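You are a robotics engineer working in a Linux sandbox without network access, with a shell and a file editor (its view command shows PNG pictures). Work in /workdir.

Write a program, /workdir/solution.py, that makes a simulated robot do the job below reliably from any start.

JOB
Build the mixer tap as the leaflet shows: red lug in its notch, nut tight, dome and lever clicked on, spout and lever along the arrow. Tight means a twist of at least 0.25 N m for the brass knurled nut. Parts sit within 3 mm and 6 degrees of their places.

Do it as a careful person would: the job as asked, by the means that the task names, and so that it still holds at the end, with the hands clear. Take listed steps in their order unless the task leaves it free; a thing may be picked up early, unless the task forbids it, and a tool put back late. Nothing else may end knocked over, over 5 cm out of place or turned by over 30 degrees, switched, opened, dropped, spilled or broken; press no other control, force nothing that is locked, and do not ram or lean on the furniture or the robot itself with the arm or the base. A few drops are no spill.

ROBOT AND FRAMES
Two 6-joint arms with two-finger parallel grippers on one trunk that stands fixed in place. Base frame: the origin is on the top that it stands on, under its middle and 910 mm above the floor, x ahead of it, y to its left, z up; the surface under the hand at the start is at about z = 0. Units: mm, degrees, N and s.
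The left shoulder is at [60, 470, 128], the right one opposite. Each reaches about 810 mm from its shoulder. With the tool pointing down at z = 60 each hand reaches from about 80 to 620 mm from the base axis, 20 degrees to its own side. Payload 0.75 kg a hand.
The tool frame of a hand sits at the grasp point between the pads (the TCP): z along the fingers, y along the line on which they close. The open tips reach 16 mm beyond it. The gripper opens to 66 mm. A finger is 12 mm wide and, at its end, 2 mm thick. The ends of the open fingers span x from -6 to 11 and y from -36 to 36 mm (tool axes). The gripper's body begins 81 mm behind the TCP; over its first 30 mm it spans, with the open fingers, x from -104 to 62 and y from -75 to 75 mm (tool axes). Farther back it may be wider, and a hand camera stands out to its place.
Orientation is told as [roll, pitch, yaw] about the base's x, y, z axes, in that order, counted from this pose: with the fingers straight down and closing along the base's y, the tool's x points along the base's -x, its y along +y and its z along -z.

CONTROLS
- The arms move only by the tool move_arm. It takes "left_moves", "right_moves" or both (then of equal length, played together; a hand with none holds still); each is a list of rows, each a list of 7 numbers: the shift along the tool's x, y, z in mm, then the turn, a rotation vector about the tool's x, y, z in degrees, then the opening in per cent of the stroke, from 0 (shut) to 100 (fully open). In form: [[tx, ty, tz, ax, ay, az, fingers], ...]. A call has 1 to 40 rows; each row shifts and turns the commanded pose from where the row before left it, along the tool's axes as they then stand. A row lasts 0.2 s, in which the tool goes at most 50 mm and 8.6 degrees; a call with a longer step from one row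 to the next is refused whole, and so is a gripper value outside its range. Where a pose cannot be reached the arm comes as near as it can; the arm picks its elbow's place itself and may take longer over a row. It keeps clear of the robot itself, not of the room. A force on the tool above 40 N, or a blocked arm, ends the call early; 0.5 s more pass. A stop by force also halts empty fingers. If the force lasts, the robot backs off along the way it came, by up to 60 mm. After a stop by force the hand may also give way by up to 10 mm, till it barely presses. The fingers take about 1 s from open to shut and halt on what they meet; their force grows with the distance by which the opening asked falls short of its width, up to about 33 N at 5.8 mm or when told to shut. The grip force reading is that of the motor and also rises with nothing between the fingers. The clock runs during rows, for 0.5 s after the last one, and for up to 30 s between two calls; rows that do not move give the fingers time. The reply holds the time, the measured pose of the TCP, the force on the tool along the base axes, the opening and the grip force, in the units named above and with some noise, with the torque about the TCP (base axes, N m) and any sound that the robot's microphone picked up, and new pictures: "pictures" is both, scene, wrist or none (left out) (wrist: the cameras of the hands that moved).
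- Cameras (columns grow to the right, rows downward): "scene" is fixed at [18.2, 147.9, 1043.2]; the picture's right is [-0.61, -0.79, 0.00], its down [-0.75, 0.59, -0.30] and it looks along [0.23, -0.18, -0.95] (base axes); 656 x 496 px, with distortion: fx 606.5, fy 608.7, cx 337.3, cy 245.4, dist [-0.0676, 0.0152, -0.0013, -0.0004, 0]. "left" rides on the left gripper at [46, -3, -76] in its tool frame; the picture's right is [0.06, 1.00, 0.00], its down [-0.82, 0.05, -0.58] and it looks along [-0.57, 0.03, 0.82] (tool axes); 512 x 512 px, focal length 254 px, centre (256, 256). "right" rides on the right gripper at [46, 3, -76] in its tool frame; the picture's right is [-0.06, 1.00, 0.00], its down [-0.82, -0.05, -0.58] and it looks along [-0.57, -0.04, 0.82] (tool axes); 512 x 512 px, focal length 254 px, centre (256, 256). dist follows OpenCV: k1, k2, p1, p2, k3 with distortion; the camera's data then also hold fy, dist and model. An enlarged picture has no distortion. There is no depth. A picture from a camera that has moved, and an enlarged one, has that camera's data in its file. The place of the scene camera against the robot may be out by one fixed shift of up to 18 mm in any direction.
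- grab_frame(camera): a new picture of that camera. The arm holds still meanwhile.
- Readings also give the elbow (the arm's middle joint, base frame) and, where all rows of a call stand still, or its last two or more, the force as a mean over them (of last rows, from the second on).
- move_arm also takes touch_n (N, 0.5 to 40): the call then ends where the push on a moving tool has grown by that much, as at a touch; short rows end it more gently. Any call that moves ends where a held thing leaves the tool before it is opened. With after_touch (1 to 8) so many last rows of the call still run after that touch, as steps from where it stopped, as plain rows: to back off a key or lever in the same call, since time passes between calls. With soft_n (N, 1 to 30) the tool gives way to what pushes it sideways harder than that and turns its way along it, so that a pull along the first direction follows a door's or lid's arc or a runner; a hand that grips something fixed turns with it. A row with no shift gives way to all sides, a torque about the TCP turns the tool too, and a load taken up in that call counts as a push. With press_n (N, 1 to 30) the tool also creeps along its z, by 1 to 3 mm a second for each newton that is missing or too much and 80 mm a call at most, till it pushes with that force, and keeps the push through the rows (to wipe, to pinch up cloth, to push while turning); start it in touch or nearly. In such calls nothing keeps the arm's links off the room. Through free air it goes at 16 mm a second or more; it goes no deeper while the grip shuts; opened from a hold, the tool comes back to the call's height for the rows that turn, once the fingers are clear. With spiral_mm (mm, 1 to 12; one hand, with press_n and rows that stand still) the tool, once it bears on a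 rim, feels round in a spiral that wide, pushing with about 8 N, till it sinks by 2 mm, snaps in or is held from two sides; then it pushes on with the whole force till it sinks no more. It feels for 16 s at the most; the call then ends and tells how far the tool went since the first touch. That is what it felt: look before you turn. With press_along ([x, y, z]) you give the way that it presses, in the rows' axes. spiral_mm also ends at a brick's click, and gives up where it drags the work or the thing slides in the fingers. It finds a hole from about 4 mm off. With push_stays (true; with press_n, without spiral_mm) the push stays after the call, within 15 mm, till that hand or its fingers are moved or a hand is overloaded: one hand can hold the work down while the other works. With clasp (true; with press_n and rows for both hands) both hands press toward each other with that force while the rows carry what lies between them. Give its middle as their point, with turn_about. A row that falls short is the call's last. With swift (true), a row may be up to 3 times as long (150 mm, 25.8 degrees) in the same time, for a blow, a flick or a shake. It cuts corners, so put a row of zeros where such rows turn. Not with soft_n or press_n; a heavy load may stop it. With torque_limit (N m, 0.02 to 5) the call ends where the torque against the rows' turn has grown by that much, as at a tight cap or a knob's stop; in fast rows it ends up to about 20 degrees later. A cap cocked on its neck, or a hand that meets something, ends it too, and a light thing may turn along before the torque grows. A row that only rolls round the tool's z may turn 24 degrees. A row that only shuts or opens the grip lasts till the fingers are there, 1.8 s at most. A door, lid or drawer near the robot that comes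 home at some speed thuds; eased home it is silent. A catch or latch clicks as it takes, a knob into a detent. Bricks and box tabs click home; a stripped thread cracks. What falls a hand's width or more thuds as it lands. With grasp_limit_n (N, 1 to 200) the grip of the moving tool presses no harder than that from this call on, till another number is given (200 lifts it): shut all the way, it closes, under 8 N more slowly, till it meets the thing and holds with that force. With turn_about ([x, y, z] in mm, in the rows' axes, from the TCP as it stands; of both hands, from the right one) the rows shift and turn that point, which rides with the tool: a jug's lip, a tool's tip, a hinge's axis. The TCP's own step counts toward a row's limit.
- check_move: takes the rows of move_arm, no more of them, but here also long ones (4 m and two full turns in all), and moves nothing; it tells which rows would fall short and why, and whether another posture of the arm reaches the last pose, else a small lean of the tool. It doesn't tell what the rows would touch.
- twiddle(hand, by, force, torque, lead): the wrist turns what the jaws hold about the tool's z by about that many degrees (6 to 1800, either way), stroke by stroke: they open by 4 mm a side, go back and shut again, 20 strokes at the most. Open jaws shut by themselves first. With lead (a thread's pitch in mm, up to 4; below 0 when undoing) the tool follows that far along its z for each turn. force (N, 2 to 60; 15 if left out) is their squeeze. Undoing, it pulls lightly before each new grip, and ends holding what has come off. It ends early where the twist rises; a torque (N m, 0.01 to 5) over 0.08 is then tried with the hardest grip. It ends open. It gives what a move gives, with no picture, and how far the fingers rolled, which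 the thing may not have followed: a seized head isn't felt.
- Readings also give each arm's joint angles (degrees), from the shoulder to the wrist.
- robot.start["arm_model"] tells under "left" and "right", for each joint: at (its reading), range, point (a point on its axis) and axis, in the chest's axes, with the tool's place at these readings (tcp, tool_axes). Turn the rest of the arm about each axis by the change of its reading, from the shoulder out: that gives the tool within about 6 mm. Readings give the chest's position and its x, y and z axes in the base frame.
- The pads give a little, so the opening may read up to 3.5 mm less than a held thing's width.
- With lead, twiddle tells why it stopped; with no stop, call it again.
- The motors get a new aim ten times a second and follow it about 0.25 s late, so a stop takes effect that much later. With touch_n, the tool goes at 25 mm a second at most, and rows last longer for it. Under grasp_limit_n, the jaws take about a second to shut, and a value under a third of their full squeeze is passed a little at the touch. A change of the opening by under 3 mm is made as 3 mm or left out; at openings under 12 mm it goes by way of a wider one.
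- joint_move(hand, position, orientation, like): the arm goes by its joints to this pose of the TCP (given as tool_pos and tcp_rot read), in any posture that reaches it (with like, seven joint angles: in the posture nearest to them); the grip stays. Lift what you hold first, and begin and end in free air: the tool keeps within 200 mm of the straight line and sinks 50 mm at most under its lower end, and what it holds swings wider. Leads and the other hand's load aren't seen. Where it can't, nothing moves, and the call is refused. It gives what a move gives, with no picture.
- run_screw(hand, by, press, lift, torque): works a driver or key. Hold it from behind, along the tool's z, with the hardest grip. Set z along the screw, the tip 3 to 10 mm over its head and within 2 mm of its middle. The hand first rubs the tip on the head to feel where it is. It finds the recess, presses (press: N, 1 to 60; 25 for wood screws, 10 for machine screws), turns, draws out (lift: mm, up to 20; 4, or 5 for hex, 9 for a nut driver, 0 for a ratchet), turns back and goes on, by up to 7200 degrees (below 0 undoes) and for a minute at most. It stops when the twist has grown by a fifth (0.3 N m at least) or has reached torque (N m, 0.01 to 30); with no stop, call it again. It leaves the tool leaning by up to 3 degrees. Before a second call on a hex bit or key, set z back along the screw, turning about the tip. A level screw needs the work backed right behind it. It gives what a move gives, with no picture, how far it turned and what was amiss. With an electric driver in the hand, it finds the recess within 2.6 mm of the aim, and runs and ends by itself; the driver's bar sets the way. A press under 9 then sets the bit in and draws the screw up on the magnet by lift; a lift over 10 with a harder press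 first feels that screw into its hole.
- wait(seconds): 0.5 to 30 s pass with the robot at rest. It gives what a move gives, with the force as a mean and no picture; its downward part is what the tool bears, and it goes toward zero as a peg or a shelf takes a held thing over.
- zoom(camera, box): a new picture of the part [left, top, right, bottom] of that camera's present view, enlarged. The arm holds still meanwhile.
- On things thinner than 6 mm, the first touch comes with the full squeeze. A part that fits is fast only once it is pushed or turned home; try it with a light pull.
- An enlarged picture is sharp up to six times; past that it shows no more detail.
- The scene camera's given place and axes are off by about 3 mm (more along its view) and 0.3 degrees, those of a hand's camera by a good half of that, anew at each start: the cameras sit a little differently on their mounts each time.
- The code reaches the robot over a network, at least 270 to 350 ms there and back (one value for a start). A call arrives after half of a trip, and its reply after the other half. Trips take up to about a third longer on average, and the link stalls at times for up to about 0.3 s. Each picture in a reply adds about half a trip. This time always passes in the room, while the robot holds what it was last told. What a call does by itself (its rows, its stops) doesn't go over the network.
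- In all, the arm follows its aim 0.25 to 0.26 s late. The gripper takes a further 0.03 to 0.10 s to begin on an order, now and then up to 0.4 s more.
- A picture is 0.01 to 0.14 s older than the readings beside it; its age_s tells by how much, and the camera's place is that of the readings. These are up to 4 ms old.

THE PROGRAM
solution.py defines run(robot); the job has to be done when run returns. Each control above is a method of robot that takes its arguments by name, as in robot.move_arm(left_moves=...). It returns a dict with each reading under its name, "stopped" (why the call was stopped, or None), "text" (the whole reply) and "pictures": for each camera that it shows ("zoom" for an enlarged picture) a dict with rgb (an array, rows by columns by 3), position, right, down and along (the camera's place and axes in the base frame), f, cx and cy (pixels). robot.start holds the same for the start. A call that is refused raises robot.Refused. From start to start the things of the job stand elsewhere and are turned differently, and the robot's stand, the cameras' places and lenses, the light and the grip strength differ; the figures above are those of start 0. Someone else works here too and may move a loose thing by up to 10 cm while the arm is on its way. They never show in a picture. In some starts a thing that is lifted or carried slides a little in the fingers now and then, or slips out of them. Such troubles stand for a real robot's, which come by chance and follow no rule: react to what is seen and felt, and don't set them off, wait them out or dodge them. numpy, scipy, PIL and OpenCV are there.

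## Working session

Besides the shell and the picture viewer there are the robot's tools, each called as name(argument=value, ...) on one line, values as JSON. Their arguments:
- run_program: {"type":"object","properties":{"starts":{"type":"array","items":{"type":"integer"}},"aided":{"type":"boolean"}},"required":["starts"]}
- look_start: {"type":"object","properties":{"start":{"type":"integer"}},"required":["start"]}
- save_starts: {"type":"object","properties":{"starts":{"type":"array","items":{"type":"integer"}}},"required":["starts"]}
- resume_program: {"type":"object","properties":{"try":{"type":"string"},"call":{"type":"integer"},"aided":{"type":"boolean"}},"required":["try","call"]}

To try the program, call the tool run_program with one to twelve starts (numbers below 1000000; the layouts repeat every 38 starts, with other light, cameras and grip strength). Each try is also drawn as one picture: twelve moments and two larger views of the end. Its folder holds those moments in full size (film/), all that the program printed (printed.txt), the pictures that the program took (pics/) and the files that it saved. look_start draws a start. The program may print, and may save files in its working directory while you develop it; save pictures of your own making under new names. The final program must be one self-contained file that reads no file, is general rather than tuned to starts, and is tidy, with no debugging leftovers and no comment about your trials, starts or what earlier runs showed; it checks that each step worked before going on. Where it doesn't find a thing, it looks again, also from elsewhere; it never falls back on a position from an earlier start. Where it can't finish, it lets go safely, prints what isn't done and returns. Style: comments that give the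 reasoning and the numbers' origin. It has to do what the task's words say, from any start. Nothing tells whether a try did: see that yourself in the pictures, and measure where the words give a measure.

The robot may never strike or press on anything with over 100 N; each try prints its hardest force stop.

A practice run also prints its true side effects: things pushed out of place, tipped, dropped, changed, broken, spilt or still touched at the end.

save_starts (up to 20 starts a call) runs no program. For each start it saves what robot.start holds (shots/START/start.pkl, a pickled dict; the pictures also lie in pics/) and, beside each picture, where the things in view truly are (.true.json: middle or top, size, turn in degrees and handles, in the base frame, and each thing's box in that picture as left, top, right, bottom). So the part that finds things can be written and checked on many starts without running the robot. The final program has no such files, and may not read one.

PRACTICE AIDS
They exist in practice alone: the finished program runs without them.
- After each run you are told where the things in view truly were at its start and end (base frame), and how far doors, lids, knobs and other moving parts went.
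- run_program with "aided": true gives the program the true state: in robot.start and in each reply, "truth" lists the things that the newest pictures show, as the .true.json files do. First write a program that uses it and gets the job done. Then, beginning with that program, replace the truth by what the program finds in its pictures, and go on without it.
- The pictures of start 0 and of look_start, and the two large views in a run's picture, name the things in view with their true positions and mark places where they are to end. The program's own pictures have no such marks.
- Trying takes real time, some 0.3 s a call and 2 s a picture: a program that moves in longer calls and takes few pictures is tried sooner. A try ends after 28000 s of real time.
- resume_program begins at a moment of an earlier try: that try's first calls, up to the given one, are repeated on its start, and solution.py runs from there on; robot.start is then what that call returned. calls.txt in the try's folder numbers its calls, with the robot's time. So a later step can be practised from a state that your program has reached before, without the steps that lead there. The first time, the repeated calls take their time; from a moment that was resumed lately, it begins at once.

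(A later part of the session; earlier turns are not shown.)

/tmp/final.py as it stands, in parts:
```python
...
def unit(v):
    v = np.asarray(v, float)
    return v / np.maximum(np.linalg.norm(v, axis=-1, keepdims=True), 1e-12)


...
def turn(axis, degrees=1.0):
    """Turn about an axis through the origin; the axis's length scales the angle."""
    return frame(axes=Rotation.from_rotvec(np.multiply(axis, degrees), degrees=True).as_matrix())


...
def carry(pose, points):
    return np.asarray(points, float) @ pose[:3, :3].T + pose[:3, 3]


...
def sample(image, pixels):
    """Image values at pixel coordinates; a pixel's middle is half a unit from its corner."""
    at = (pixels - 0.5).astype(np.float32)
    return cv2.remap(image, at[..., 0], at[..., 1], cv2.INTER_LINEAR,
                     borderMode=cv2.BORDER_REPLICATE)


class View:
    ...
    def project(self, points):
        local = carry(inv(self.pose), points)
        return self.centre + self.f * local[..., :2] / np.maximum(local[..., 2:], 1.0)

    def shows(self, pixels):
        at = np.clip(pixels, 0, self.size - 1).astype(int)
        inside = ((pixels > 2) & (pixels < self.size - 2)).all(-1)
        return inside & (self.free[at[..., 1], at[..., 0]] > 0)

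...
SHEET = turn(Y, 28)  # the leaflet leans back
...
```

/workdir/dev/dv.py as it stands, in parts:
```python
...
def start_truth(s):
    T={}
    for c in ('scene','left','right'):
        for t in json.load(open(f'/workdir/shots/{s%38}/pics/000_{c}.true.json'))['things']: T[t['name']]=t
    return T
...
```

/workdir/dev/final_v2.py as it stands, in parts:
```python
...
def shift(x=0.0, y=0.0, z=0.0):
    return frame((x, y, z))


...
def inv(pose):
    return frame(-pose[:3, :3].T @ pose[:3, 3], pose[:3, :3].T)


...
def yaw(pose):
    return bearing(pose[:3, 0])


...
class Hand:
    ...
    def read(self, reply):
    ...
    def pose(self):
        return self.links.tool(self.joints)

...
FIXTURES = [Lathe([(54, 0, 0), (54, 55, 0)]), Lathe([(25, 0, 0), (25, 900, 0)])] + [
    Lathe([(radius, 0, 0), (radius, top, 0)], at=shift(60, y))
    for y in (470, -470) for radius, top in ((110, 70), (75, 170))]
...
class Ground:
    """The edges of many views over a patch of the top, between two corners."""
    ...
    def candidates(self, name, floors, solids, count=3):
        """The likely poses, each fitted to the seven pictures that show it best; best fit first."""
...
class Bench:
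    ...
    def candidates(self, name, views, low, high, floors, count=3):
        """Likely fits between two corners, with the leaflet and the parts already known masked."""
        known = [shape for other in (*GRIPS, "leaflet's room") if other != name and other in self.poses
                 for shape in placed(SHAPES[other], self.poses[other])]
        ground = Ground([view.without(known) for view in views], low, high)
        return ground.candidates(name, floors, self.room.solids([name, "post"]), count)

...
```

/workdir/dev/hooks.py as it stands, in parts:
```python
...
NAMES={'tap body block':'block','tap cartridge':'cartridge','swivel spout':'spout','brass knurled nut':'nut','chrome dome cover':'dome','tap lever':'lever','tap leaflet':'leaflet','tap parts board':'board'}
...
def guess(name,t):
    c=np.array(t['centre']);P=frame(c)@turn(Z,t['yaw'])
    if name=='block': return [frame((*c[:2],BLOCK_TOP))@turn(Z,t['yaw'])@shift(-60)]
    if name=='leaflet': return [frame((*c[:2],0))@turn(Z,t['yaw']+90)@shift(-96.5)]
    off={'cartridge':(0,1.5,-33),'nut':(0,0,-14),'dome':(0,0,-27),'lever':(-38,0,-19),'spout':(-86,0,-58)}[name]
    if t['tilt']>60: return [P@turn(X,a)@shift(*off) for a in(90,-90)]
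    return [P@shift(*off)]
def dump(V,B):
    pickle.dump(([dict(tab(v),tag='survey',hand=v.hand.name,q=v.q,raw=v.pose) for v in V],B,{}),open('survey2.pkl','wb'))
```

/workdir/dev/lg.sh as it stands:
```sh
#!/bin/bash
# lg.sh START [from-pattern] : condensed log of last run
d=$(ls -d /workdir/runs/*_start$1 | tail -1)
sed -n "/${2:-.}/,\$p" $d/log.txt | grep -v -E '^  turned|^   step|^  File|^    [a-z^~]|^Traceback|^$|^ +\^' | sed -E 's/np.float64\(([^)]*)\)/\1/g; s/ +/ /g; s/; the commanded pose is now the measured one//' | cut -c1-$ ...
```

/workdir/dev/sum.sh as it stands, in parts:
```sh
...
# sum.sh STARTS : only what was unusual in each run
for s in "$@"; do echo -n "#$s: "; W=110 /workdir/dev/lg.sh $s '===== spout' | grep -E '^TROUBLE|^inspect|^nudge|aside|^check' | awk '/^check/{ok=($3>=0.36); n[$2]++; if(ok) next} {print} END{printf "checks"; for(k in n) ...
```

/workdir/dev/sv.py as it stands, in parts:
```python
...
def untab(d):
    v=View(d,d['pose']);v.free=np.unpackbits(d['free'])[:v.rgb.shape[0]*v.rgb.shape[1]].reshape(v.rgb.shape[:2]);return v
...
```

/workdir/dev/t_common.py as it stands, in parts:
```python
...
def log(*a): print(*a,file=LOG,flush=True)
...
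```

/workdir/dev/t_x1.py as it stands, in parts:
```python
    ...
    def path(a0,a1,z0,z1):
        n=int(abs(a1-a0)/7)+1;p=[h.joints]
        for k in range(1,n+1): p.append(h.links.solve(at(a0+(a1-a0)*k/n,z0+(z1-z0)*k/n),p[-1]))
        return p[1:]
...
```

run_program(starts=[116,107,108,109], aided=false)

```text
start 116: the program ran to its end; ended at 1430 s after 526 calls; force stops 0; side effects: none; picture: runs/046_start116/film.png
truly, at the start (base frame, mm): tap body block middle [311.0, -44.0, 84.0], turned 130.0 degrees; tap cartridge middle [137.0, 216.0, 42.0], turned 67.0 degrees; swivel spout middle [315.0, -331.0, 25.0], turned -67.0 degrees; brass knurled nut middle [272.0, 260.0, 23.0], turned -61.0 degrees; chrome dome cover middle [321.0, 180.0, 36.0], turned -168.0 degrees; tap lever middle [388.0, 283.0, 28.0], turned 156.0 degrees; tap parts board middle [285.0, -31.0, 40.0], turned -87.0 degrees; tap leaflet middle [587.0, 4.0, 133.0], turned -95.0 degrees
truly, at the end (base frame, mm): tap body block middle [318.0, -43.0, 84.0], turned 131.0 degrees; swivel spout middle [300.0, -24.0, 133.0], turned 132.0 degrees; chrome dome cover middle [357.0, -88.0, 157.0], turned -98.0 degrees; tap lever middle [331.0, -60.0, 205.0], turned 131.0 degrees
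The nut is tight at 0.54 N m.
The dome has slid in the fingers; taking it afresh.
Trying again: stopped in row 6 (left hand): the force on the tool changed by as much as was asked; the commanded pose now lies on the row's line, as far along as the tool got.
Trying again: stopped in row 6 (left hand): the force on the tool changed by as much as was asked; the commanded pose now lies on the row's line, as far along as the tool got.
Trying again: stopped in row 6 (left hand): the force on the tool changed by as much as was asked; the commanded pose now lies on the row's line, as far along as the tool got.
Trying again: stopped in row 6 (left hand): the force on the tool changed by as much as was asked; the commanded pose now lies on the row's line, as far along as the tool got.
The tap is built.

start 107: the program ran to its end; ended at 1233 s after 490 calls; force stops 1, the hardest at 40 N; side effects: none; picture: runs/046_start107/film.png
truly, at the start (base frame, mm): tap body block middle [292.0, -16.0, 84.0], turned -83.0 degrees; tap cartridge middle [191.0, 295.0, 42.0], turned -118.0 degrees; swivel spout middle [288.0, -200.0, 67.0], turned -3.0 degrees; brass knurled nut middle [289.0, 340.0, 23.0], turned -110.0 degrees; chrome dome cover middle [326.0, 202.0, 36.0], turned 151.0 degrees; tap lever middle [433.0, 295.0, 28.0], turned 54.0 degrees; tap parts board middle [291.0, 0.0, 40.0], turned -93.0 degrees; tap leaflet middle [610.0, -28.0, 133.0], turned -95.0 degrees
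truly, at the end (base frame, mm): tap body block middle [295.0, -17.0, 84.0], turned -84.0 degrees; swivel spout middle [296.0, -43.0, 133.0], turned -85.0 degrees; chrome dome cover middle [288.0, 42.0, 157.0], turned -173.0 degrees; tap lever middle [291.0, 4.0, 205.0], turned -87.0 degrees
Trying again: stopped in row 15 (right hand): the held thing left the tool; the commanded pose is now the measured one.
The spout is not in the fingers.
Trying again: the cartridge is not where it should be.
Trying again: stopped in row 5 (left hand): the held thing left the tool; the commanded pose is now the measured one.
The cartridge is not in the fingers.
Trying again: the nut has swung too far in the fingers.
The nut is tight at 0.50 N m.
Trying again: the dome has swung too far in the fingers.
Trying again: the lever is not where it should be.
The tap is built.

start 108: the program ran to its end; ended at 4048 s after 1392 calls; force stops 0; side effects: none; picture: runs/046_start108/film.png
truly, at the start (base frame, mm): tap body block middle [253.0, -28.0, 84.0], turned -88.0 degrees; tap cartridge middle [82.0, 76.0, 19.0], turned 92.0 degrees; swivel spout middle [267.0, -275.0, 30.0], turned 117.0 degrees; brass knurled nut middle [226.0, 283.0, 23.0], turned -178.0 degrees; chrome dome cover middle [290.0, 169.0, 36.0], turned -88.0 degrees; tap lever middle [392.0, 251.0, 28.0], turned 75.0 degrees; tap parts board middle [293.0, -26.0, 40.0], turned -88.0 degrees; tap leaflet middle [598.0, -101.0, 133.0], turned -83.0 degrees
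truly, at the end (base frame, mm): tap body block middle [256.0, -28.0, 84.0], turned -88.0 degrees; tap cartridge middle [252.0, 33.0, 164.0], turned -88.0 degrees; swivel spout middle [257.0, -54.0, 133.0], turned -88.0 degrees; brass knurled nut middle [254.0, 32.0, 161.0], turned 20.0 degrees; tap lever middle [393.0, 250.0, 28.0], turned 75.0 degrees
The nut has slid in the fingers; taking it afresh.
The nut is tight at 0.57 N m.
Trying again: the dome has swung too far in the fingers.
Trying again: stopped in row 6 (left hand): the held thing left the tool; the commanded pose is now the measured one.
The dome is not in the fingers.
Trying again: the dome is not where it should be.
Trying again: the dome is not where it should be.
Trying again: the dome is not where it should be.
The dome is not in the fingers.
Trying again: the dome is not where it should be.
The dome is not in the fingers.
Trying again: the dome is not where it should be.
Trying again: the dome is not where it should be.
Trying again: the dome is not where it should be.
Trying again: the dome is not where it should be.
Trying again: the dome is not where it should be.
Trying again: the dome is not where it should be.
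Trying again: the dome is not where it should be.
Trying again: the dome is not where it should be.
Trying again: the dome is not where it should be.
Trying again: the dome is not where it should be.
Trying again: the dome is not where it should be.
Trying again: the dome is not where it should be.
Stopped: the dome is not home. Not done: dome, lever.

start 109: the program ran to its end; ended at 1165 s after 452 calls; force stops 0; side effects: none; picture: runs/046_start109/film.png
truly, at the start (base frame, mm): tap body block middle [194.0, -76.0, 80.0], turned -177.0 degrees; tap cartridge middle [147.0, 50.0, 42.0], turned -70.0 degrees; swivel spout middle [245.0, -226.0, 30.0], turned 22.0 degrees; brass knurled nut middle [240.0, 372.0, 14.0], turned -27.0 degrees; chrome dome cover middle [304.0, 101.0, 36.0], turned 155.0 degrees; tap lever middle [411.0, 373.0, 13.0], turned 90.0 degrees; tap parts board middle [290.0, -12.0, 40.0], turned -91.0 degrees; tap leaflet middle [595.0, -11.0, 133.0], turned -101.0 degrees
truly, at the end (base frame, mm): tap body block middle [199.0, -74.0, 80.0], turned -176.0 degrees; swivel spout middle [171.0, -72.0, 128.0], turned -178.0 degrees; brass knurled nut middle [255.0, -70.0, 160.0], turned 59.0 degrees; chrome dome cover middle [255.0, -70.0, 156.0], turned 175.0 degrees; tap lever middle [215.0, -73.0, 202.0], turned -176.0 degrees
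The nut has slid in the fingers; taking it afresh.
The nut is tight at 0.51 N m.
Trying again: the dome is not where it should be.
Trying again: the lever has swung too far in the fingers.
The tap is built.
```

```bash
cd /workdir; grep -h -o "stopped in row [0-9]* ([a-z]* hand): [^;]*" runs/0[234]*/log.txt | sed -E 's/[0-9.]+/N/g; s/stopped in row N \([a-z]* hand\): //' | cut -c1-110 | sort | uniq -c | sort -rn | head; for s in 116 107 108 109; do echo "#$s"; W=150 dev/lg.sh $s '===== cartridge' | grep -E "CHAOS|wide|put back|^TROUBLE| slid" | sed -E 's/stopped in row [0-9]+ //' | cut -c1-130 | head -24; done
```

```text
    121 the held thing left the tool
    106 it sank and bears again, or is held from two sides
     97 the torque grew by the amount asked
     47 the force on the tool passed its limit at N N (the readings are from after the stop)
     27 the force on the tool changed by as much as was asked
      3 the arm was blocked (hand on something outside)
#116
 slid cartridge 0.56
 slid nut 1.58
CHAOS A dome 18 0 t=794.4 gap=53.8 F=[ 0.5 -0.5 -0.6] T=[-0.02 -0.03 0.05]
 wide dome 0.14 0.49 0.44 [10.47 0.13 16.52 -0.21 -0.36 0.15]
 slid dome 19.82
 wide dome 0.42 0.43 0.42 [-0.25 0.23 -0.49 -0.04 0.35 0.02]
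 slid dome 1.38
TROUBLE Trouble("(left hand): the force on the tool changed by as much as was asked; the commanded pose now lies on the row's line
TROUBLE Trouble("(left hand): the force on the tool changed by as much as was asked; the commanded pose now lies on the row's line
TROUBLE Trouble("(left hand): the force on the tool changed by as much as was asked; the commanded pose now lies on the row's line
TROUBLE Trouble("(left hand): the force on the tool changed by as much as was asked; the commanded pose now lies on the row's line
 slid lever 1.12
#107
TROUBLE Missing('cartridge')
CHAOS A cartridge 6 0 t=512.0 gap=33.6 F=[ 0. -0.1 -0.5] T=[-0.06 -0.02 0. ]
 slid cartridge 5.53
TROUBLE Trouble('(left hand): the held thing left the tool')
 slid cartridge 1.19
CHAOS B nut 8.0 35 t=616.1 gap=46.8 F=[-1.6 1.2 -0.1] T=[-0.06 -0.04 0.01]
 slid nut 0.0
TROUBLE Trouble('the nut has swung too far in the fingers')
put back nut 40.01 0.71 0.09 311 [287.81 345.63 9. ] 0.0 lean 35.98
 slid nut 0.98
CHAOS C dome 0 40 t=969.8 gap=53.4 F=[ 1.1 -1.2 -0.3] T=[-0.02 -0.07 -0.02]
 wide dome 0.24 0.73 0.71 [ 1.7 0.05 -0.17 0.21 -40.27 0.09]
 slid dome 1.47
TROUBLE Trouble('the dome has swung too far in the fingers')
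put back dome 40.0 0.71 0.04 218 [324.2 207.84 9. ] 0.0 lean 40.22
 slid dome 0.55
 wide lever 0.16 0.41 0.34 [ 1.66 2.23 13.75 -2.04 29.51 -0.69]
TROUBLE Missing('lever')
 wide lever 0.2 0.46 0.39 [ 1.16 1.89 14.19 -2.34 29.45 -0.62]
put back lever 40.08 0.47 0.44 347 [410.3 317.23 9. ] 0.0 lean 29.65
 slid lever 1.68
#108
 slid cartridge 1.53
CHAOS A nut 16 0 t=506.6 gap=47.8 F=[ 0.2 0.1 -0.8] T=[-0.05 -0.01 0.02]
 slid nut 16.63
 slid nut 1.76
 slid nut 0.29
CHAOS B dome 9.0 25 t=922.0 gap=53.6 F=[-1.2 1.5 -0.1] T=[-0.02 0.02 0.01]
 slid dome 0.0
TROUBLE Trouble('the dome has swung too far in the fingers')
put back dome 40.0 2.08 0.22 189 [292.96 166.12 9. ] 0.0 lean 24.69
 slid dome 1.25
TROUBLE Trouble('(left hand): the held thing left the tool')
TROUBLE Missing('dome')
TROUBLE Missing('dome')
TROUBLE Missing('dome')
TROUBLE Missing('dome')
TROUBLE Missing('dome')
TROUBLE Missing('dome')
TROUBLE Missing('dome')
TROUBLE Missing('dome')
TROUBLE Missing('dome')
TROUBLE Missing('dome')
TROUBLE Missing('dome')
TROUBLE Missing('dome')
TROUBLE Missing('dome')
#109
 slid cartridge 0.96
CHAOS A nut 16 0 t=461.8 gap=47.6 F=[-0.8 -0.1 -0.4] T=[-0.05 -0.07 0.01]
 slid nut 16.07
 slid nut 1.18
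 slid nut 0.83
TROUBLE Missing('dome')
 slid dome 1.71
CHAOS C lever 0 -40 t=1013.5 gap=43.5 F=[ 3.5 -1.4 -0.2] T=[-0.02 0.02 -0.05]
 wide lever 0.13 0.52 0.39 [-1.52 -0.1 -2.63 -0.79 40.05 -0.36]
 slid lever 2.81
TROUBLE Trouble('the lever has swung too far in the fingers')
put back lever 40.39 inf 25.23 403 [398.45 368.87 16.66] 20.38 lean 0.0
 slid lever 1.08
```

View /workdir/runs/046_start108/film.png

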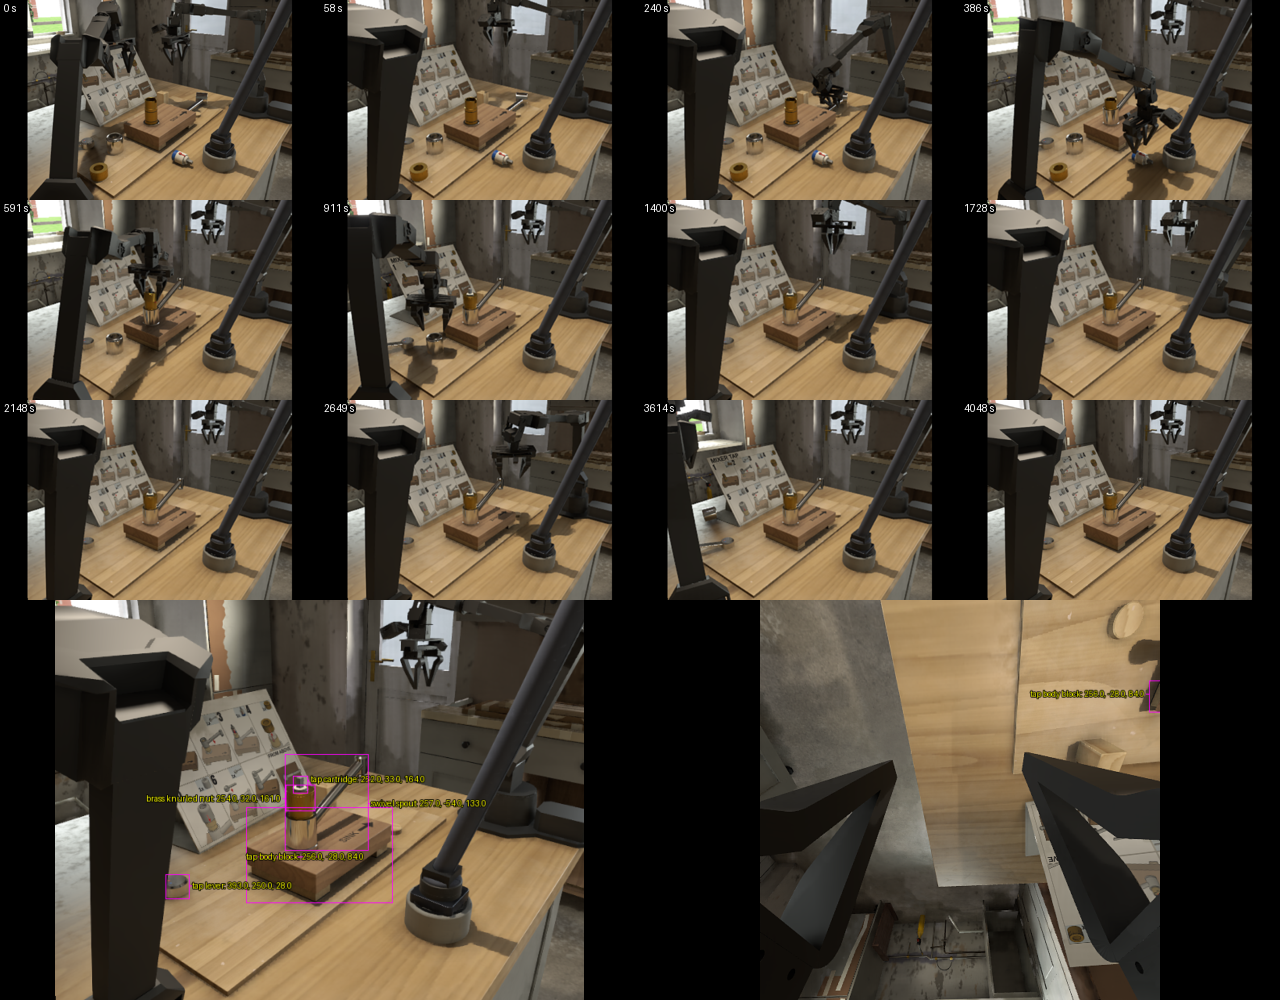

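```bash
cd /workdir; W=170 dev/lg.sh 116 '===== dome' | grep -v "^ *press\|~\|run_path" | sed -n 8,26p | cut -c1-170; echo ----; W=150 dev/lg.sh 108 'put back dome' | grep -E "^inspect|^TROUBLE|refit|shut|!!|choose|^check" | cut -c1-150 | head -48
```

```text
 wide dome 0.42 0.43 0.42 [-0.25 0.23 -0.49 -0.04 0.35 0.02]
 refit dome 0.42 242 0 [-0.07 0.46 0.52 0.28 0.23 -0. ]
 recognise dome [(0.57, 0), (0.57, 0), (0.37, 170), (0.37, 170), (0.35, 167), (0.35, 171), (0.33, 168), (0.32, 166), (0.29, 164)]
inspect dome 0.57 0.57 643 mid [333. 181. 36.] tilt 0 yaw -90
choose dome 4.3 ('left', 55.2, 'lean', 35, 'way', 0)
 refit dome 0.51 265 0 [-1.06 0.32 0.18 0.13 -0.64 -0. ]
 shut dome t=845.3 gap=53.8 F=[ 1.8 -1.4 -0.2] T=[ 0.01 0.01 -0.04]
 refit dome 0.47 217 0 [ 0.26 0.31 -0.07 0.44 0.19 -0. ]
 slid dome 1.38
 refit dome 0.54 217 0 [-0.38 0.13 -0.06 -0.1 0.18 -0. ]
 block 0.43 558 1 top moved [ 2.03 -2.24 1.52] [-0.2 0.58 0.79]
 above [ -0.25 -0.55 114.85 -0.37 0.14 -150.02] t=868.9 gap=53.8 F=[-2.9 3. -1.4] T=[-0.07 -0.03 -0.02]
 !! t=885.0 gap=53.8 F=[-2.6 5.5 5.7] T=[-0.1 -0.04 0.05] stopped in row 5 (left hand): it sank and bears again, or is held from two sides ['the left tool went since the 
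 block 0.37 1380 1 top moved [-0.61 0.64 0.78] [0.22 0.16 0.06]
check dome 0.46 [(0.46, 482)] [ -0.29 -0.52 64.47 0.38 -0.73 -150.04]
stroke dome 0 59.99 ('right', 'lean', 0.0, 'arc', 0)
 refit dome 0.67 264 0 [-0.48 -2.24 -1.57 -0.1 0.3 -0. ]
 shut dome t=919.1 gap=53.4 F=[3.6 5. 1.6] T=[-0.06 0.11 -0.01]
 click 10 [ -0.58 0.43 62.57 0.49 -2.8 -150.02] t=923.0 gap=53.4 F=[1.5 3.2 9.1] T=[-0.2 0.11 0. ]
----
inspect dome 0.64 0.64 643 mid [295. 166. 37.] tilt 1 yaw 15
choose dome 0.03 ('left', 55.2, 'lean', 0, 'way', 0)
 refit dome 0.68 326 0 [-1.05 -0.38 -0.41 -0.07 0.14 0. ]
 shut dome t=976.3 gap=53.5 F=[ 0.3 -0.1 6.5] T=[0.26 0.02 0.09]
 refit dome 0.68 294 0 [ 0.22 0.69 0.78 -0.43 -0.32 0. ]
 !! t=983.2 gap=0.0 F=[-0.3 0.2 -0.1] T=[-0.05 0.05 -0.01] stopped in row 6 (left hand): the held thing left the tool []
TROUBLE Trouble('stopped in row 6 (left hand): the held thing left the tool')
inspect dome 0.28 0.28 541 mid [444. 170. 93.] tilt 81 yaw -88
inspect dome 0.12 0.11 426 mid [269. 307. 35.] tilt 106 yaw -22
inspect dome 0.17 0.17 513 mid [297. 74. 89.] tilt 85 yaw -179
inspect dome 0.31 0.3 520 mid [110. 166. 30.] tilt 96 yaw 93
check dome 0.26 [(0.26, 517)] [ 1.31 -2. 62.15 -0.91 -0.88 -0. ]
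inspect dome 0.19 0.19 499 mid [ 411. -224. 31.] tilt 74 yaw -178
inspect dome 0.1 0.1 573 mid [ 158. -426. 103.] tilt 15 yaw -90
inspect dome 0.36 0.35 449 mid [ 407. -175. 37.] tilt 85 yaw 0
inspect dome 0.18 0.18 513 mid [ 242. -191. 23.] tilt 84 yaw 78
inspect dome 0.27 0.27 563 mid [ 415. -227. 40.] tilt 101 yaw -174
inspect dome 0.23 0.19 463 mid [ 180. -139. 92.] tilt 102 yaw 5
inspect dome 0.32 0.31 555 mid [ 276. -187. 26.] tilt 120 yaw -179
choose dome 11.53 ('right', 55.2, 'lean', 65, 'way', 0)
 refit dome 0.05 270 0 [-0.05 -1.35 0.39 -0.99 0.24 0. ]
TROUBLE Missing('dome')
inspect dome 0.48 0.47 400 mid [ 269. -183. 18.] tilt 121 yaw -179
choose dome 14.98 ('right', 55.2, 'lean', 78, 'way', 0)
choose dome aside 10.18 ('right', 55.2, 'lean', 60, 'way', 0)
 refit dome 0.0 272 0 [-0.22 -0.3 -0.52 0.23 -0.05 0. ]
TROUBLE Missing('dome')
inspect dome 0.47 0.42 398 mid [ 269. -183. 17.] tilt 122 yaw -170
choose dome 15.21 ('right', 55.2, 'lean', 78, 'way', 0)
choose dome aside 13.93 ('right', 55.2, 'lean', 90, 'way', 10.9)
 refit dome 0.65 267 1 [-2.78 6.16 -1.75 9.46 2.8 -0. ]
 shut dome t=1373.3 gap=0.0 F=[ 1.4 -0.8 5.2] T=[ 0.02 -0.06 -0.03]
TROUBLE Missing('dome')
inspect dome 0.38 0.38 415 mid [ 271. -178. 12.] tilt 64 yaw -172
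inspect dome 0.28 0.29 342 mid [ 205. -137. 105.] tilt 88 yaw 2
inspect dome 0.27 0.21 315 mid [ 314. -130. 91.] tilt 107 yaw -180
inspect dome 0.41 0.4 399 mid [ 268. -183. 22.] tilt 116 yaw 173
choose dome 14.49 ('right', 55.2, 'lean', 78, 'way', 0)
choose dome aside 13.75 ('right', 55.2, 'lean', 75, 'way', 11.0)
 refit dome 0.66 261 1 [-5.94 -0.56 4.26 -3.51 1.52 0. ]
 shut dome t=1480.0 gap=0.0 F=[ 2.4 1.5 -1.4] T=[-0.05 -0.02 0.01]
TROUBLE Missing('dome')
inspect dome 0.36 0.35 564 mid [ 269. -188. 20.] tilt 125 yaw 159
inspect dome 0.42 0.31 460 mid [ 203. -120. 96.] tilt 89 yaw 91
choose dome 21.35 ('left', 55.2, 'lean', 90, 'way', 0)
choose dome aside inf None
 refit dome 0.23 266 1 [-1.24 0.45 -4.78 -3.95 -0.48 0.03]
TROUBLE Missing('dome')
```

```bash
cd /workdir; d=runs/046_start108; awk '$2>975 && $2<1000' $d/calls.txt | tr '\n' ' '; echo; grep -n -A12 "t=983.2" $d/log.txt | cut -c1-200 | grep -i "heard\|thud\|!!"; python3 - <<'EOF'
from PIL import Image, ImageDraw
import json,glob
d='/workdir/runs/046_start108/pics/'
calls=[l.split() for l in open(d+'../calls.txt')]
shots=[c for c in calls if c[3] in('zoom','grab_frame')]
files=sorted((f for f in glob.glob(d+'*.png') if not f.split('/')[-1].startswith('000')),key=lambda f:int(f.split('/')[-1].split('_')[0]))
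print(len(shots),len(files))
sel=[(float(c[1]),f) for c,f in zip(shots,files) if float(c[1])>983 and 'zoom' not in f]
print([(t,f.split('/')[-1]) for t,f in sel[:16]])
W=400
im=Image.new('RGB',(W*4,W*2))
for k,(t,f) in enumerate(sel[:5]+sel[10:13]):
    p=Image.open(f).convert('RGB').resize((W,W)); ImageDraw.Draw(p).text((4,4),f'{t} '+f.split('/')[-1],fill=(255,255,0)); im.paste(p,(k%4*W,k//4*W))
im.save('/workdir/v/p.png')
EOF
```

```text
357 976.3 s move_arm 358 978.4 s move_arm 359 979.9 s move_arm 360 980.3 s zoom 361 983.2 s move_arm 362 984.9 s move_arm 363 987.2 s move_arm 364 990.1 s move_arm 365 990.5 s grab_frame 366 992.6 s move_arm 367 993.0 s grab_frame 368 995.4 s move_arm 369 995.8 s grab_frame 370 997.6 s move_arm 371 998.0 s grab_frame 
206:    !! t=983.2 gap=0.0 F=[-0.3  0.2 -0.1] T=[-0.05  0.05 -0.01] stopped in row 6 (left hand): the held thing left the tool; the commanded pose is now the measured one []
559 559
[(990.5, '410_left.png'), (993.0, '412_left.png'), (995.8, '414_left.png'), (998.0, '416_left.png'), (1000.9, '418_left.png'), (1078.7, '442_left.png'), (1081.7, '444_left.png'), (1085.0, '446_left.png'), (1088.0, '448_left.png'), (1091.0, '450_left.png'), (1101.0, '453_right.png'), (1104.0, '455_right.png'), (1107.3, '457_right.png'), (1110.2, '459_right.png'), (1113.1, '461_right.png'), (1185.5, '480_right.png')]
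```

View /workdir/v/p.png

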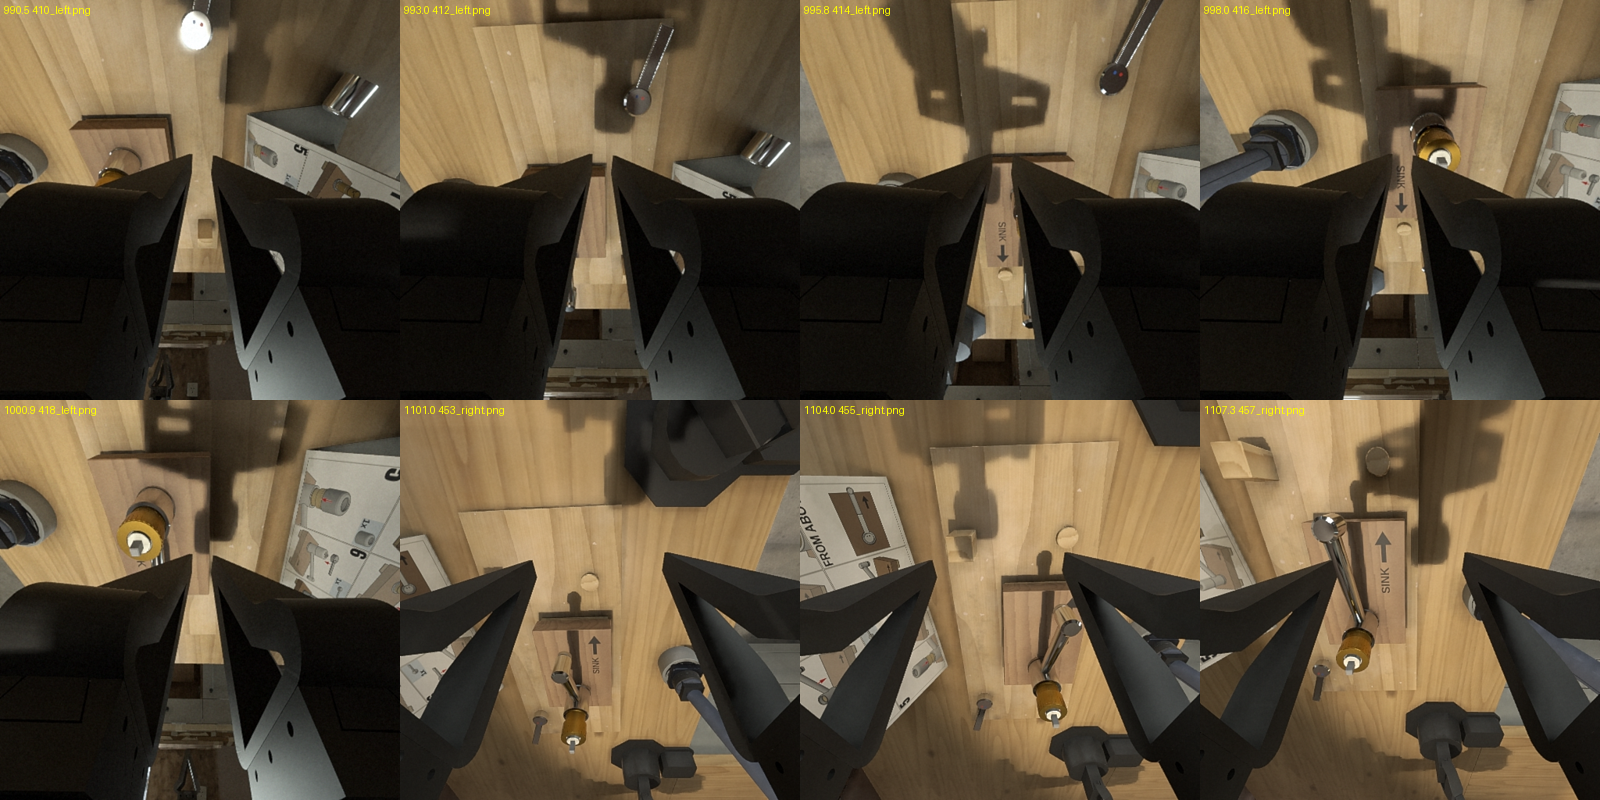

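```bash
cd /workdir; cat dev/leaf2.py; cat dev/lay.py | head -20; grep -n -B1 -A3 "leaflet" src/j_bench.py | cut -c1-170 | head -50; ls runs/0[234]*/survey2.pkl | wc -l; ls shots | tr '\n' ' '
```

```text
exec(open('/workdir/dev/sv.py').read())
import os;os.chdir('/tmp');exec(open('/workdir/dev/hooks.py').read())
for s in sys.argv[1:]:
    if '_' in s:
        D,B,_=pickle.load(open(f'/workdir/runs/{s}/survey2.pkl','rb'));V=[untab(d) for d in D];T={NAMES.get(k,k):v for k,v in start_truth(int(s.split('start')[1])).items()}
    else: V,B,T=survey(int(s))
    if 'leaflet' not in T: continue
    off=B[:2,3]+60*B[:2,0]-np.array(T['block']['centre'][:2]);G=shift(*off)@guess('leaflet',T['leaflet'])[0]
    L=[f for f in Ground(V,(300,-450),(800,450)).candidates("leaflet",[5],FIXTURES,5) if f.pose[0,0]>0]
    def d(f): e=inv(G)@f.pose;return '%d,%d,%d'%(e[0,3],e[1,3],yaw(e))
    print(s,'merit',d(L[0]),'| score',*['%s(%.2f %d)'%(d(f),f.score,f.seen) for f in sorted(L,key=lambda f:-f.score)[:3]],'| s*seen',d(max(L,key=lambda f:f.score*f.seen)),flush=True)
exec(open('/workdir/dev/dv.py').read())
N={'tap body block':'B','tap cartridge':'C','swivel spout':'S','brass knurled nut':'N','chrome dome cover':'D','tap lever':'L','tap parts board':'P','tap leaflet':'F'}
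for s in range(38):
    T=start_truth(s)
    print(s,' '.join(f"{k}({T[n]['centre'][0]:.0f},{T[n]['centre'][1]:.0f},{T[n]['centre'][2]:.0f} y{T[n]['yaw']:.0f}"+(f" t{T[n]['tilt']}" if T[n]['tilt'] else '')+")" if n in T else k+'?' for n,k in N.items()))
179-        taken for those of the others. What isn't found now is searched for when it is needed."""
180:        facing = [fit for fit in Ground(views, (300, -450), (800, 450)).candidates("leaflet", [5], FIXTURES, 5)
181-                  if fit.pose[0, 0] > 0]
182-        if facing:
183-            pose = max(facing, key=lambda fit: fit.score).pose
184:            self.poses["leaflet's room"] = shift(*pose[:2, 3]) @ turn(Z, yaw(pose))
185-        low, high = (0, -540), (580, 540)
186-        for name in ("spout", "nut", "dome", "cartridge", "lever"):
187-            self.confirm(name, views, low, high, (0, BOARD_TOP))
--
196-    def candidates(self, name, views, low, high, floors, count=3):
197:        """Likely fits between two corners, with the leaflet and the parts already known masked."""
198:        known = [shape for other in (*GRIPS, "leaflet's room") if other != name and other in self.poses
199-                 for shape in placed(SHAPES[other], self.poses[other])]
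200-        ground = Ground([view.without(known) for view in views], low, high)
201-        return ground.candidates(name, floors, self.room.solids([name, "post"]), count)
--
230-    def borne(self, name):
231:        """Whether a part can rest where it seems to be, give or take a good 10 mm. The leaflet's drawings
232-        and the corners of the board fit a part at times, but in the air or inside the top."""
233-        points = carry(self.poses[name], SKINS[name])
234:        bearers = self.room.solids([name, "leaflet's room"])
235-        lowest = points[:, 2].min()
236-        return lowest > -12 and (lowest < BOARD_TOP + 14 or clear_of(bearers, points).min() < 12)
237-
98
0 1 10 11 12 13 14 15 16 17 18 19 2 20 21 22 23 24 25 26 27 28 29 3 30 31 32 33 34 35 36 37 38 39 4 5 6 7 8 9 
```

```bash
cd /workdir; cat > dev/leaf3.py <<'EOF'
exec(open('/workdir/dev/sv.py').read())
import os,glob;os.chdir('/tmp');exec(open('/workdir/dev/hooks.py').read())
part=int(sys.argv[1]); out={}
for i,f in enumerate(sorted(glob.glob('/workdir/runs/0[34]*/survey2.pkl'))):
    if i%2!=part: continue
    s=f.split('/')[3]
    D,B,_=pickle.load(open(f,'rb'));V=[untab(d) for d in D];T={NAMES.get(k,k):v for k,v in start_truth(int(s.split('start')[1])%38).items()}
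    if 'leaflet' not in T or 'block' not in T: continue
    off=B[:2,3]+60*B[:2,0]-np.array(T['block']['centre'][:2]);G=shift(*off)@guess('leaflet',T['leaflet'])[0]
    L=[f for f in Ground(V,(300,-450),(800,450)).candidates("leaflet",[5],FIXTURES,5) if f.pose[0,0]>0]
    out[s]=(G,max(L,key=lambda f:f.score).pose if L else None,T['leaflet'])
    pickle.dump(out,open(f'/tmp/leaf{part}.pkl','wb'))
EOF
head -20 dev/sv.py; cat dev/dv.py | head -12; export OMP_NUM_THREADS=1 OPENBLAS_NUM_THREADS=1; (timeout 560 python3 dev/leaf3.py 0 & timeout 560 python3 dev/leaf3.py 1; wait) 2>&1 | tail -5; python3 - <<'EOF'
import pickle,sys; sys.path.insert(0,'/workdir/dev')
from final_v2 import *
R={**pickle.load(open('/tmp/leaf0.pkl','rb')),**pickle.load(open('/tmp/leaf1.pkl','rb'))}
print(len(R), list(R.values())[0][2])
print(' '.join('None' if P is None else '%d,%d,%d'%(*(inv(G)@P)[:2,3],yaw(inv(G)@P)) for s,(G,P,_) in sorted(R.items())))
EOF
```

```text
exec(open('/workdir/dev/dv.py').read())
def untab(d):
    v=View(d,d['pose']);v.free=np.unpackbits(d['free'])[:v.rgb.shape[0]*v.rgb.shape[1]].reshape(v.rgb.shape[:2]);return v
def survey(s):
    f=sorted(glob.glob(f'/workdir/runs/*_start{s}/survey.pkl'))[-1]
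    D,B,T=pickle.load(open(f,'rb'));V=[]
    for d in D:
        v=untab(d);v.tag,v.handname,v.raw=d['tag'],d['hand'],d['raw'];V.append(v)
    return V,B,T
import sys,json,pickle,glob,time
for _f in sorted(glob.glob('/workdir/src/[a-y]_*.py')): exec(compile(open(_f).read(),_f,'exec'))
from PIL import Image
np.set_printoptions(precision=2,suppress=True,linewidth=170)
def loadpic(f):
    p=json.load(open(f[:-4]+'.json'))
    for k in('position','right','down','along'): p[k]=np.array(p[k])
    p['rgb']=np.array(Image.open(f).convert('RGB')); return p
def overlay(view,items,s=1,step=1.0,gamma=.75,text=None,crop=None):
    im=(255*(view.rgb/255.)**gamma).astype(np.uint8)
    im=cv2.resize(im,None,fx=s,fy=s,interpolation=cv2.INTER_CUBIC)
    cols=[(0,255,0),(255,0,255),(0,255,255),(255,255,0),(255,0,0),(80,80,255)]
47 {'name': 'tap leaflet', 'centre': [591.0, 25.0, 133.0], 'size': [420.0, 193.0, 265.0], 'yaw': -84.0, 'tilt': 0, 'foot_top_z': [0.0, 265.0], 'box': [286, 210, 512, 506]}
0,-1,0 -11,104,0 -12,2,0 -7,-4,-1 -5,-5,1 -9,-41,0 -6,-2,0 0,-2,0 1,-2,0 2,-2,0 2,0,0 2,-4,0 -6,-25,0 10,-26,0 1,0,0 -7,2,0 -2,0,-1 0,-11,0 1,0,-1 -11,7,0 -18,4,2 -11,-108,0 1,-2,0 -1,-18,0 1,-1,0 -1,-4,2 -11,4,1 -8,3,1 1,6,0 -9,-5,0 -1,-1,0 -10,4,0 0,-1,0 -5,1,2 -8,-8,0 -20,14,0 0,-1,0 -9,-5,0 -9,0,0 1,-1,0 0,-2,0 -11,2,0 3,-5,-1 -11,4,1 0,-2,0 -6,2,0 0,-3,0
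```

```bash
cd /workdir; cat > dev/leaf4.py <<'EOF'
exec(open('/workdir/dev/sv.py').read())
R={**pickle.load(open('/tmp/leaf0.pkl','rb')),**pickle.load(open('/tmp/leaf1.pkl','rb'))}
def profile(views,pose):
    along=np.arange(-400,401,5.0)
    points=carry(pose@SHEET,[[(0,y,z) for y in along] for z in range(10,130,6)])
    tot=cnt=0
    for view in views:
        px=view.project(points); c=np.log(sample(view.rgb,px)+5.0)
        face=unit(view.pose[:3,3]-points)@-(pose@SHEET)[:3,0]
        w=view.shows(px)*np.maximum(face,0)*(carry(inv(view.pose),points)[...,2]>20)
        tot=tot+(w*(c[...,2]-c[...,0])).sum(0); cnt=cnt+w.sum(0)
    return along,tot/np.maximum(cnt,1e-6),cnt
rows=[];errs=[]
for s,(G,P,_) in sorted(R.items()):
    D,B,_=pickle.load(open(f'/workdir/runs/{s}/survey2.pkl','rb'));V=[untab(d) for d in D]
    pose=shift(*P[:2,3])@turn(Z,yaw(P))
    y,b,c=profile(V,pose)
    offs=np.arange(-130,131,5)
    def step(o): 
        return sum(b[(np.abs(s_*(y-o)-190)<=18)].mean()-b[(np.abs(s_*(y-o)-230)<=18)].mean() for s_ in(1,-1))
    sc=np.array([step(o) for o in offs]);o=offs[sc.argmax()]
    e=(inv(G)@pose@shift(y=o))[1,3];errs.append((round(e),round(sc.max(),2),round(sc[np.abs(offs-o)>35].max(),2),round(c[(np.abs(np.abs(y-o)-210)<40)].min())))
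    rows.append(np.clip(255+b*300,0,255))
print(*errs)
Image.fromarray(np.array(rows).astype(np.uint8)).resize((161*5,len(rows)*8),0).save('/workdir/v/p.png')
EOF
python3 dev/leaf4.py
```

```text
(-7, np.float64(0.56), np.float64(0.02), 68) (-1, np.float64(0.51), np.float64(0.04), 98) (-7, np.float64(0.48), np.float64(0.01), 102) (-5, np.float64(0.57), np.float64(0.09), 77) (-5, np.float64(0.48), np.float64(0.05), 52) (-1, np.float64(0.49), np.float64(0.04), 96) (-3, np.float64(0.47), np.float64(0.05), 92) (-2, np.float64(0.55), np.float64(0.06), 48) (-2, np.float64(0.44), np.float64(0.04), 89) (-7, np.float64(0.46), np.float64(0.05), 80) (1, np.float64(0.59), np.float64(0.06), 53) (-14, np.float64(0.35), np.float64(0.05), 52) (-10, np.float64(0.39), np.float64(0.09), 56) (-11, np.float64(0.34), np.float64(0.06), 81) (-6, np.float64(0.27), np.float64(0.1), 96) (3, np.float64(0.32), np.float64(0.06), 111) (1, np.float64(0.38), np.float64(0.05), 46) (-6, np.float64(0.36), np.float64(0.07), 65) (1, np.float64(0.46), np.float64(0.05), 48) (-2, np.float64(0.55), np.float64(0.07), 51) (-6, np.float64(0.44), np.float64(0.04), 72) (-4, np.float64(0.49), np.float64(-0.01), 75) (-7, np.float64(0.42), np.float64(0.06), 39) (-8, np.float64(0.58), np.float64(0.06), 40) (-1, np.float64(0.57), np.float64(0.04), 60) (-14, np.float64(0.28), np.float64(0.07), 76) (-10, np.float64(0.3), np.float64(0.05), 72) (-7, np.float64(0.29), np.float64(0.06), 85) (-3, np.float64(0.52), np.float64(0.05), 89) (-1, np.float64(0.37), np.float64(0.0), 63) (-2, np.float64(0.49), np.float64(0.06), 49) (-5, np.float64(0.38), np.float64(0.04), 94) (-7, np.float64(0.42), np.float64(0.06), 82) (-4, np.float64(0.28), np.float64(0.08), 41) (-8, np.float64(0.48), np.float64(0.03), 86) (0, np.float64(0.4), np.float64(0.03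), 75) (-7, np.float64(0.43), np.float64(0.07), 38) (-1, np.float64(0.36), np.float64(0.0), 62) (-6, np.float64(0.42), np.float64(0.04), 61) (-1, np.float64(0.7), np.float64(0.06), 65) (-2, np.float64(0.49), np.float64(0.03), 105) (-8, np.float64(0.36), np.float64(-0.0), 105) (-5, np.float64(0.51), np.float64(0.05), 74) (-1, np.float64(0.48), np.float64(0.04), 101) (-3, np.float64(0.57), np.float64(0.04), 61) (-3, np.float64(0.3), np.float64(0.06), 47) (-8, np.float64(0.43), np.float64(0.11), 67)
```

View /workdir/v/p.png

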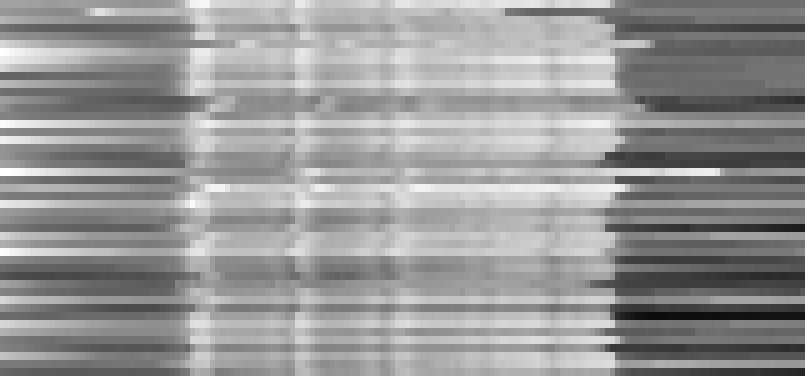

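```bash
cd /workdir; ls; wc -l src/*; cat dev/ed.py; cat dev/build.sh
```

```text
__pycache__
dev
pics
runs
shots
solution.py
src
start0
v
     7 src/a_doc.py
    92 src/a_geo.py
   190 src/b_shape.py
   155 src/c_fit.py
   282 src/d_arm.py
    51 src/e_parts.py
    53 src/f_calib.py
   105 src/g_room.py
   217 src/h_grasp.py
   169 src/i_search.py
   251 src/j_bench.py
   719 src/k_job.py
  2291 total
def sub(f,a,b,n=1):
    f='/workdir/src/'+f.replace('.py','')+'.py' if '/' not in f else f
    s=open(f).read();assert s.count(a)>=1,(f,a)
    assert n==0 or s.count(a)==1,('many',f,a)
    open(f,'w').write(s.replace(a,b))
def between(f,a,b,new):
    f='/workdir/src/'+f.replace('.py','')+'.py' if '/' not in f else f
    s=open(f).read();i=s.index(a);j=s.index(b,i) if b else len(s);open(f,'w').write(s[:i]+new+s[j:])
#!/bin/bash
# usage: build.sh [extra files] -> solution.py (development build, with hooks)
cd /workdir; (for f in src/[a-y]_*.py dev/hooks.py "$@"; do cat $f; echo; done) > solution.py; python3 -m py_compile solution.py
```

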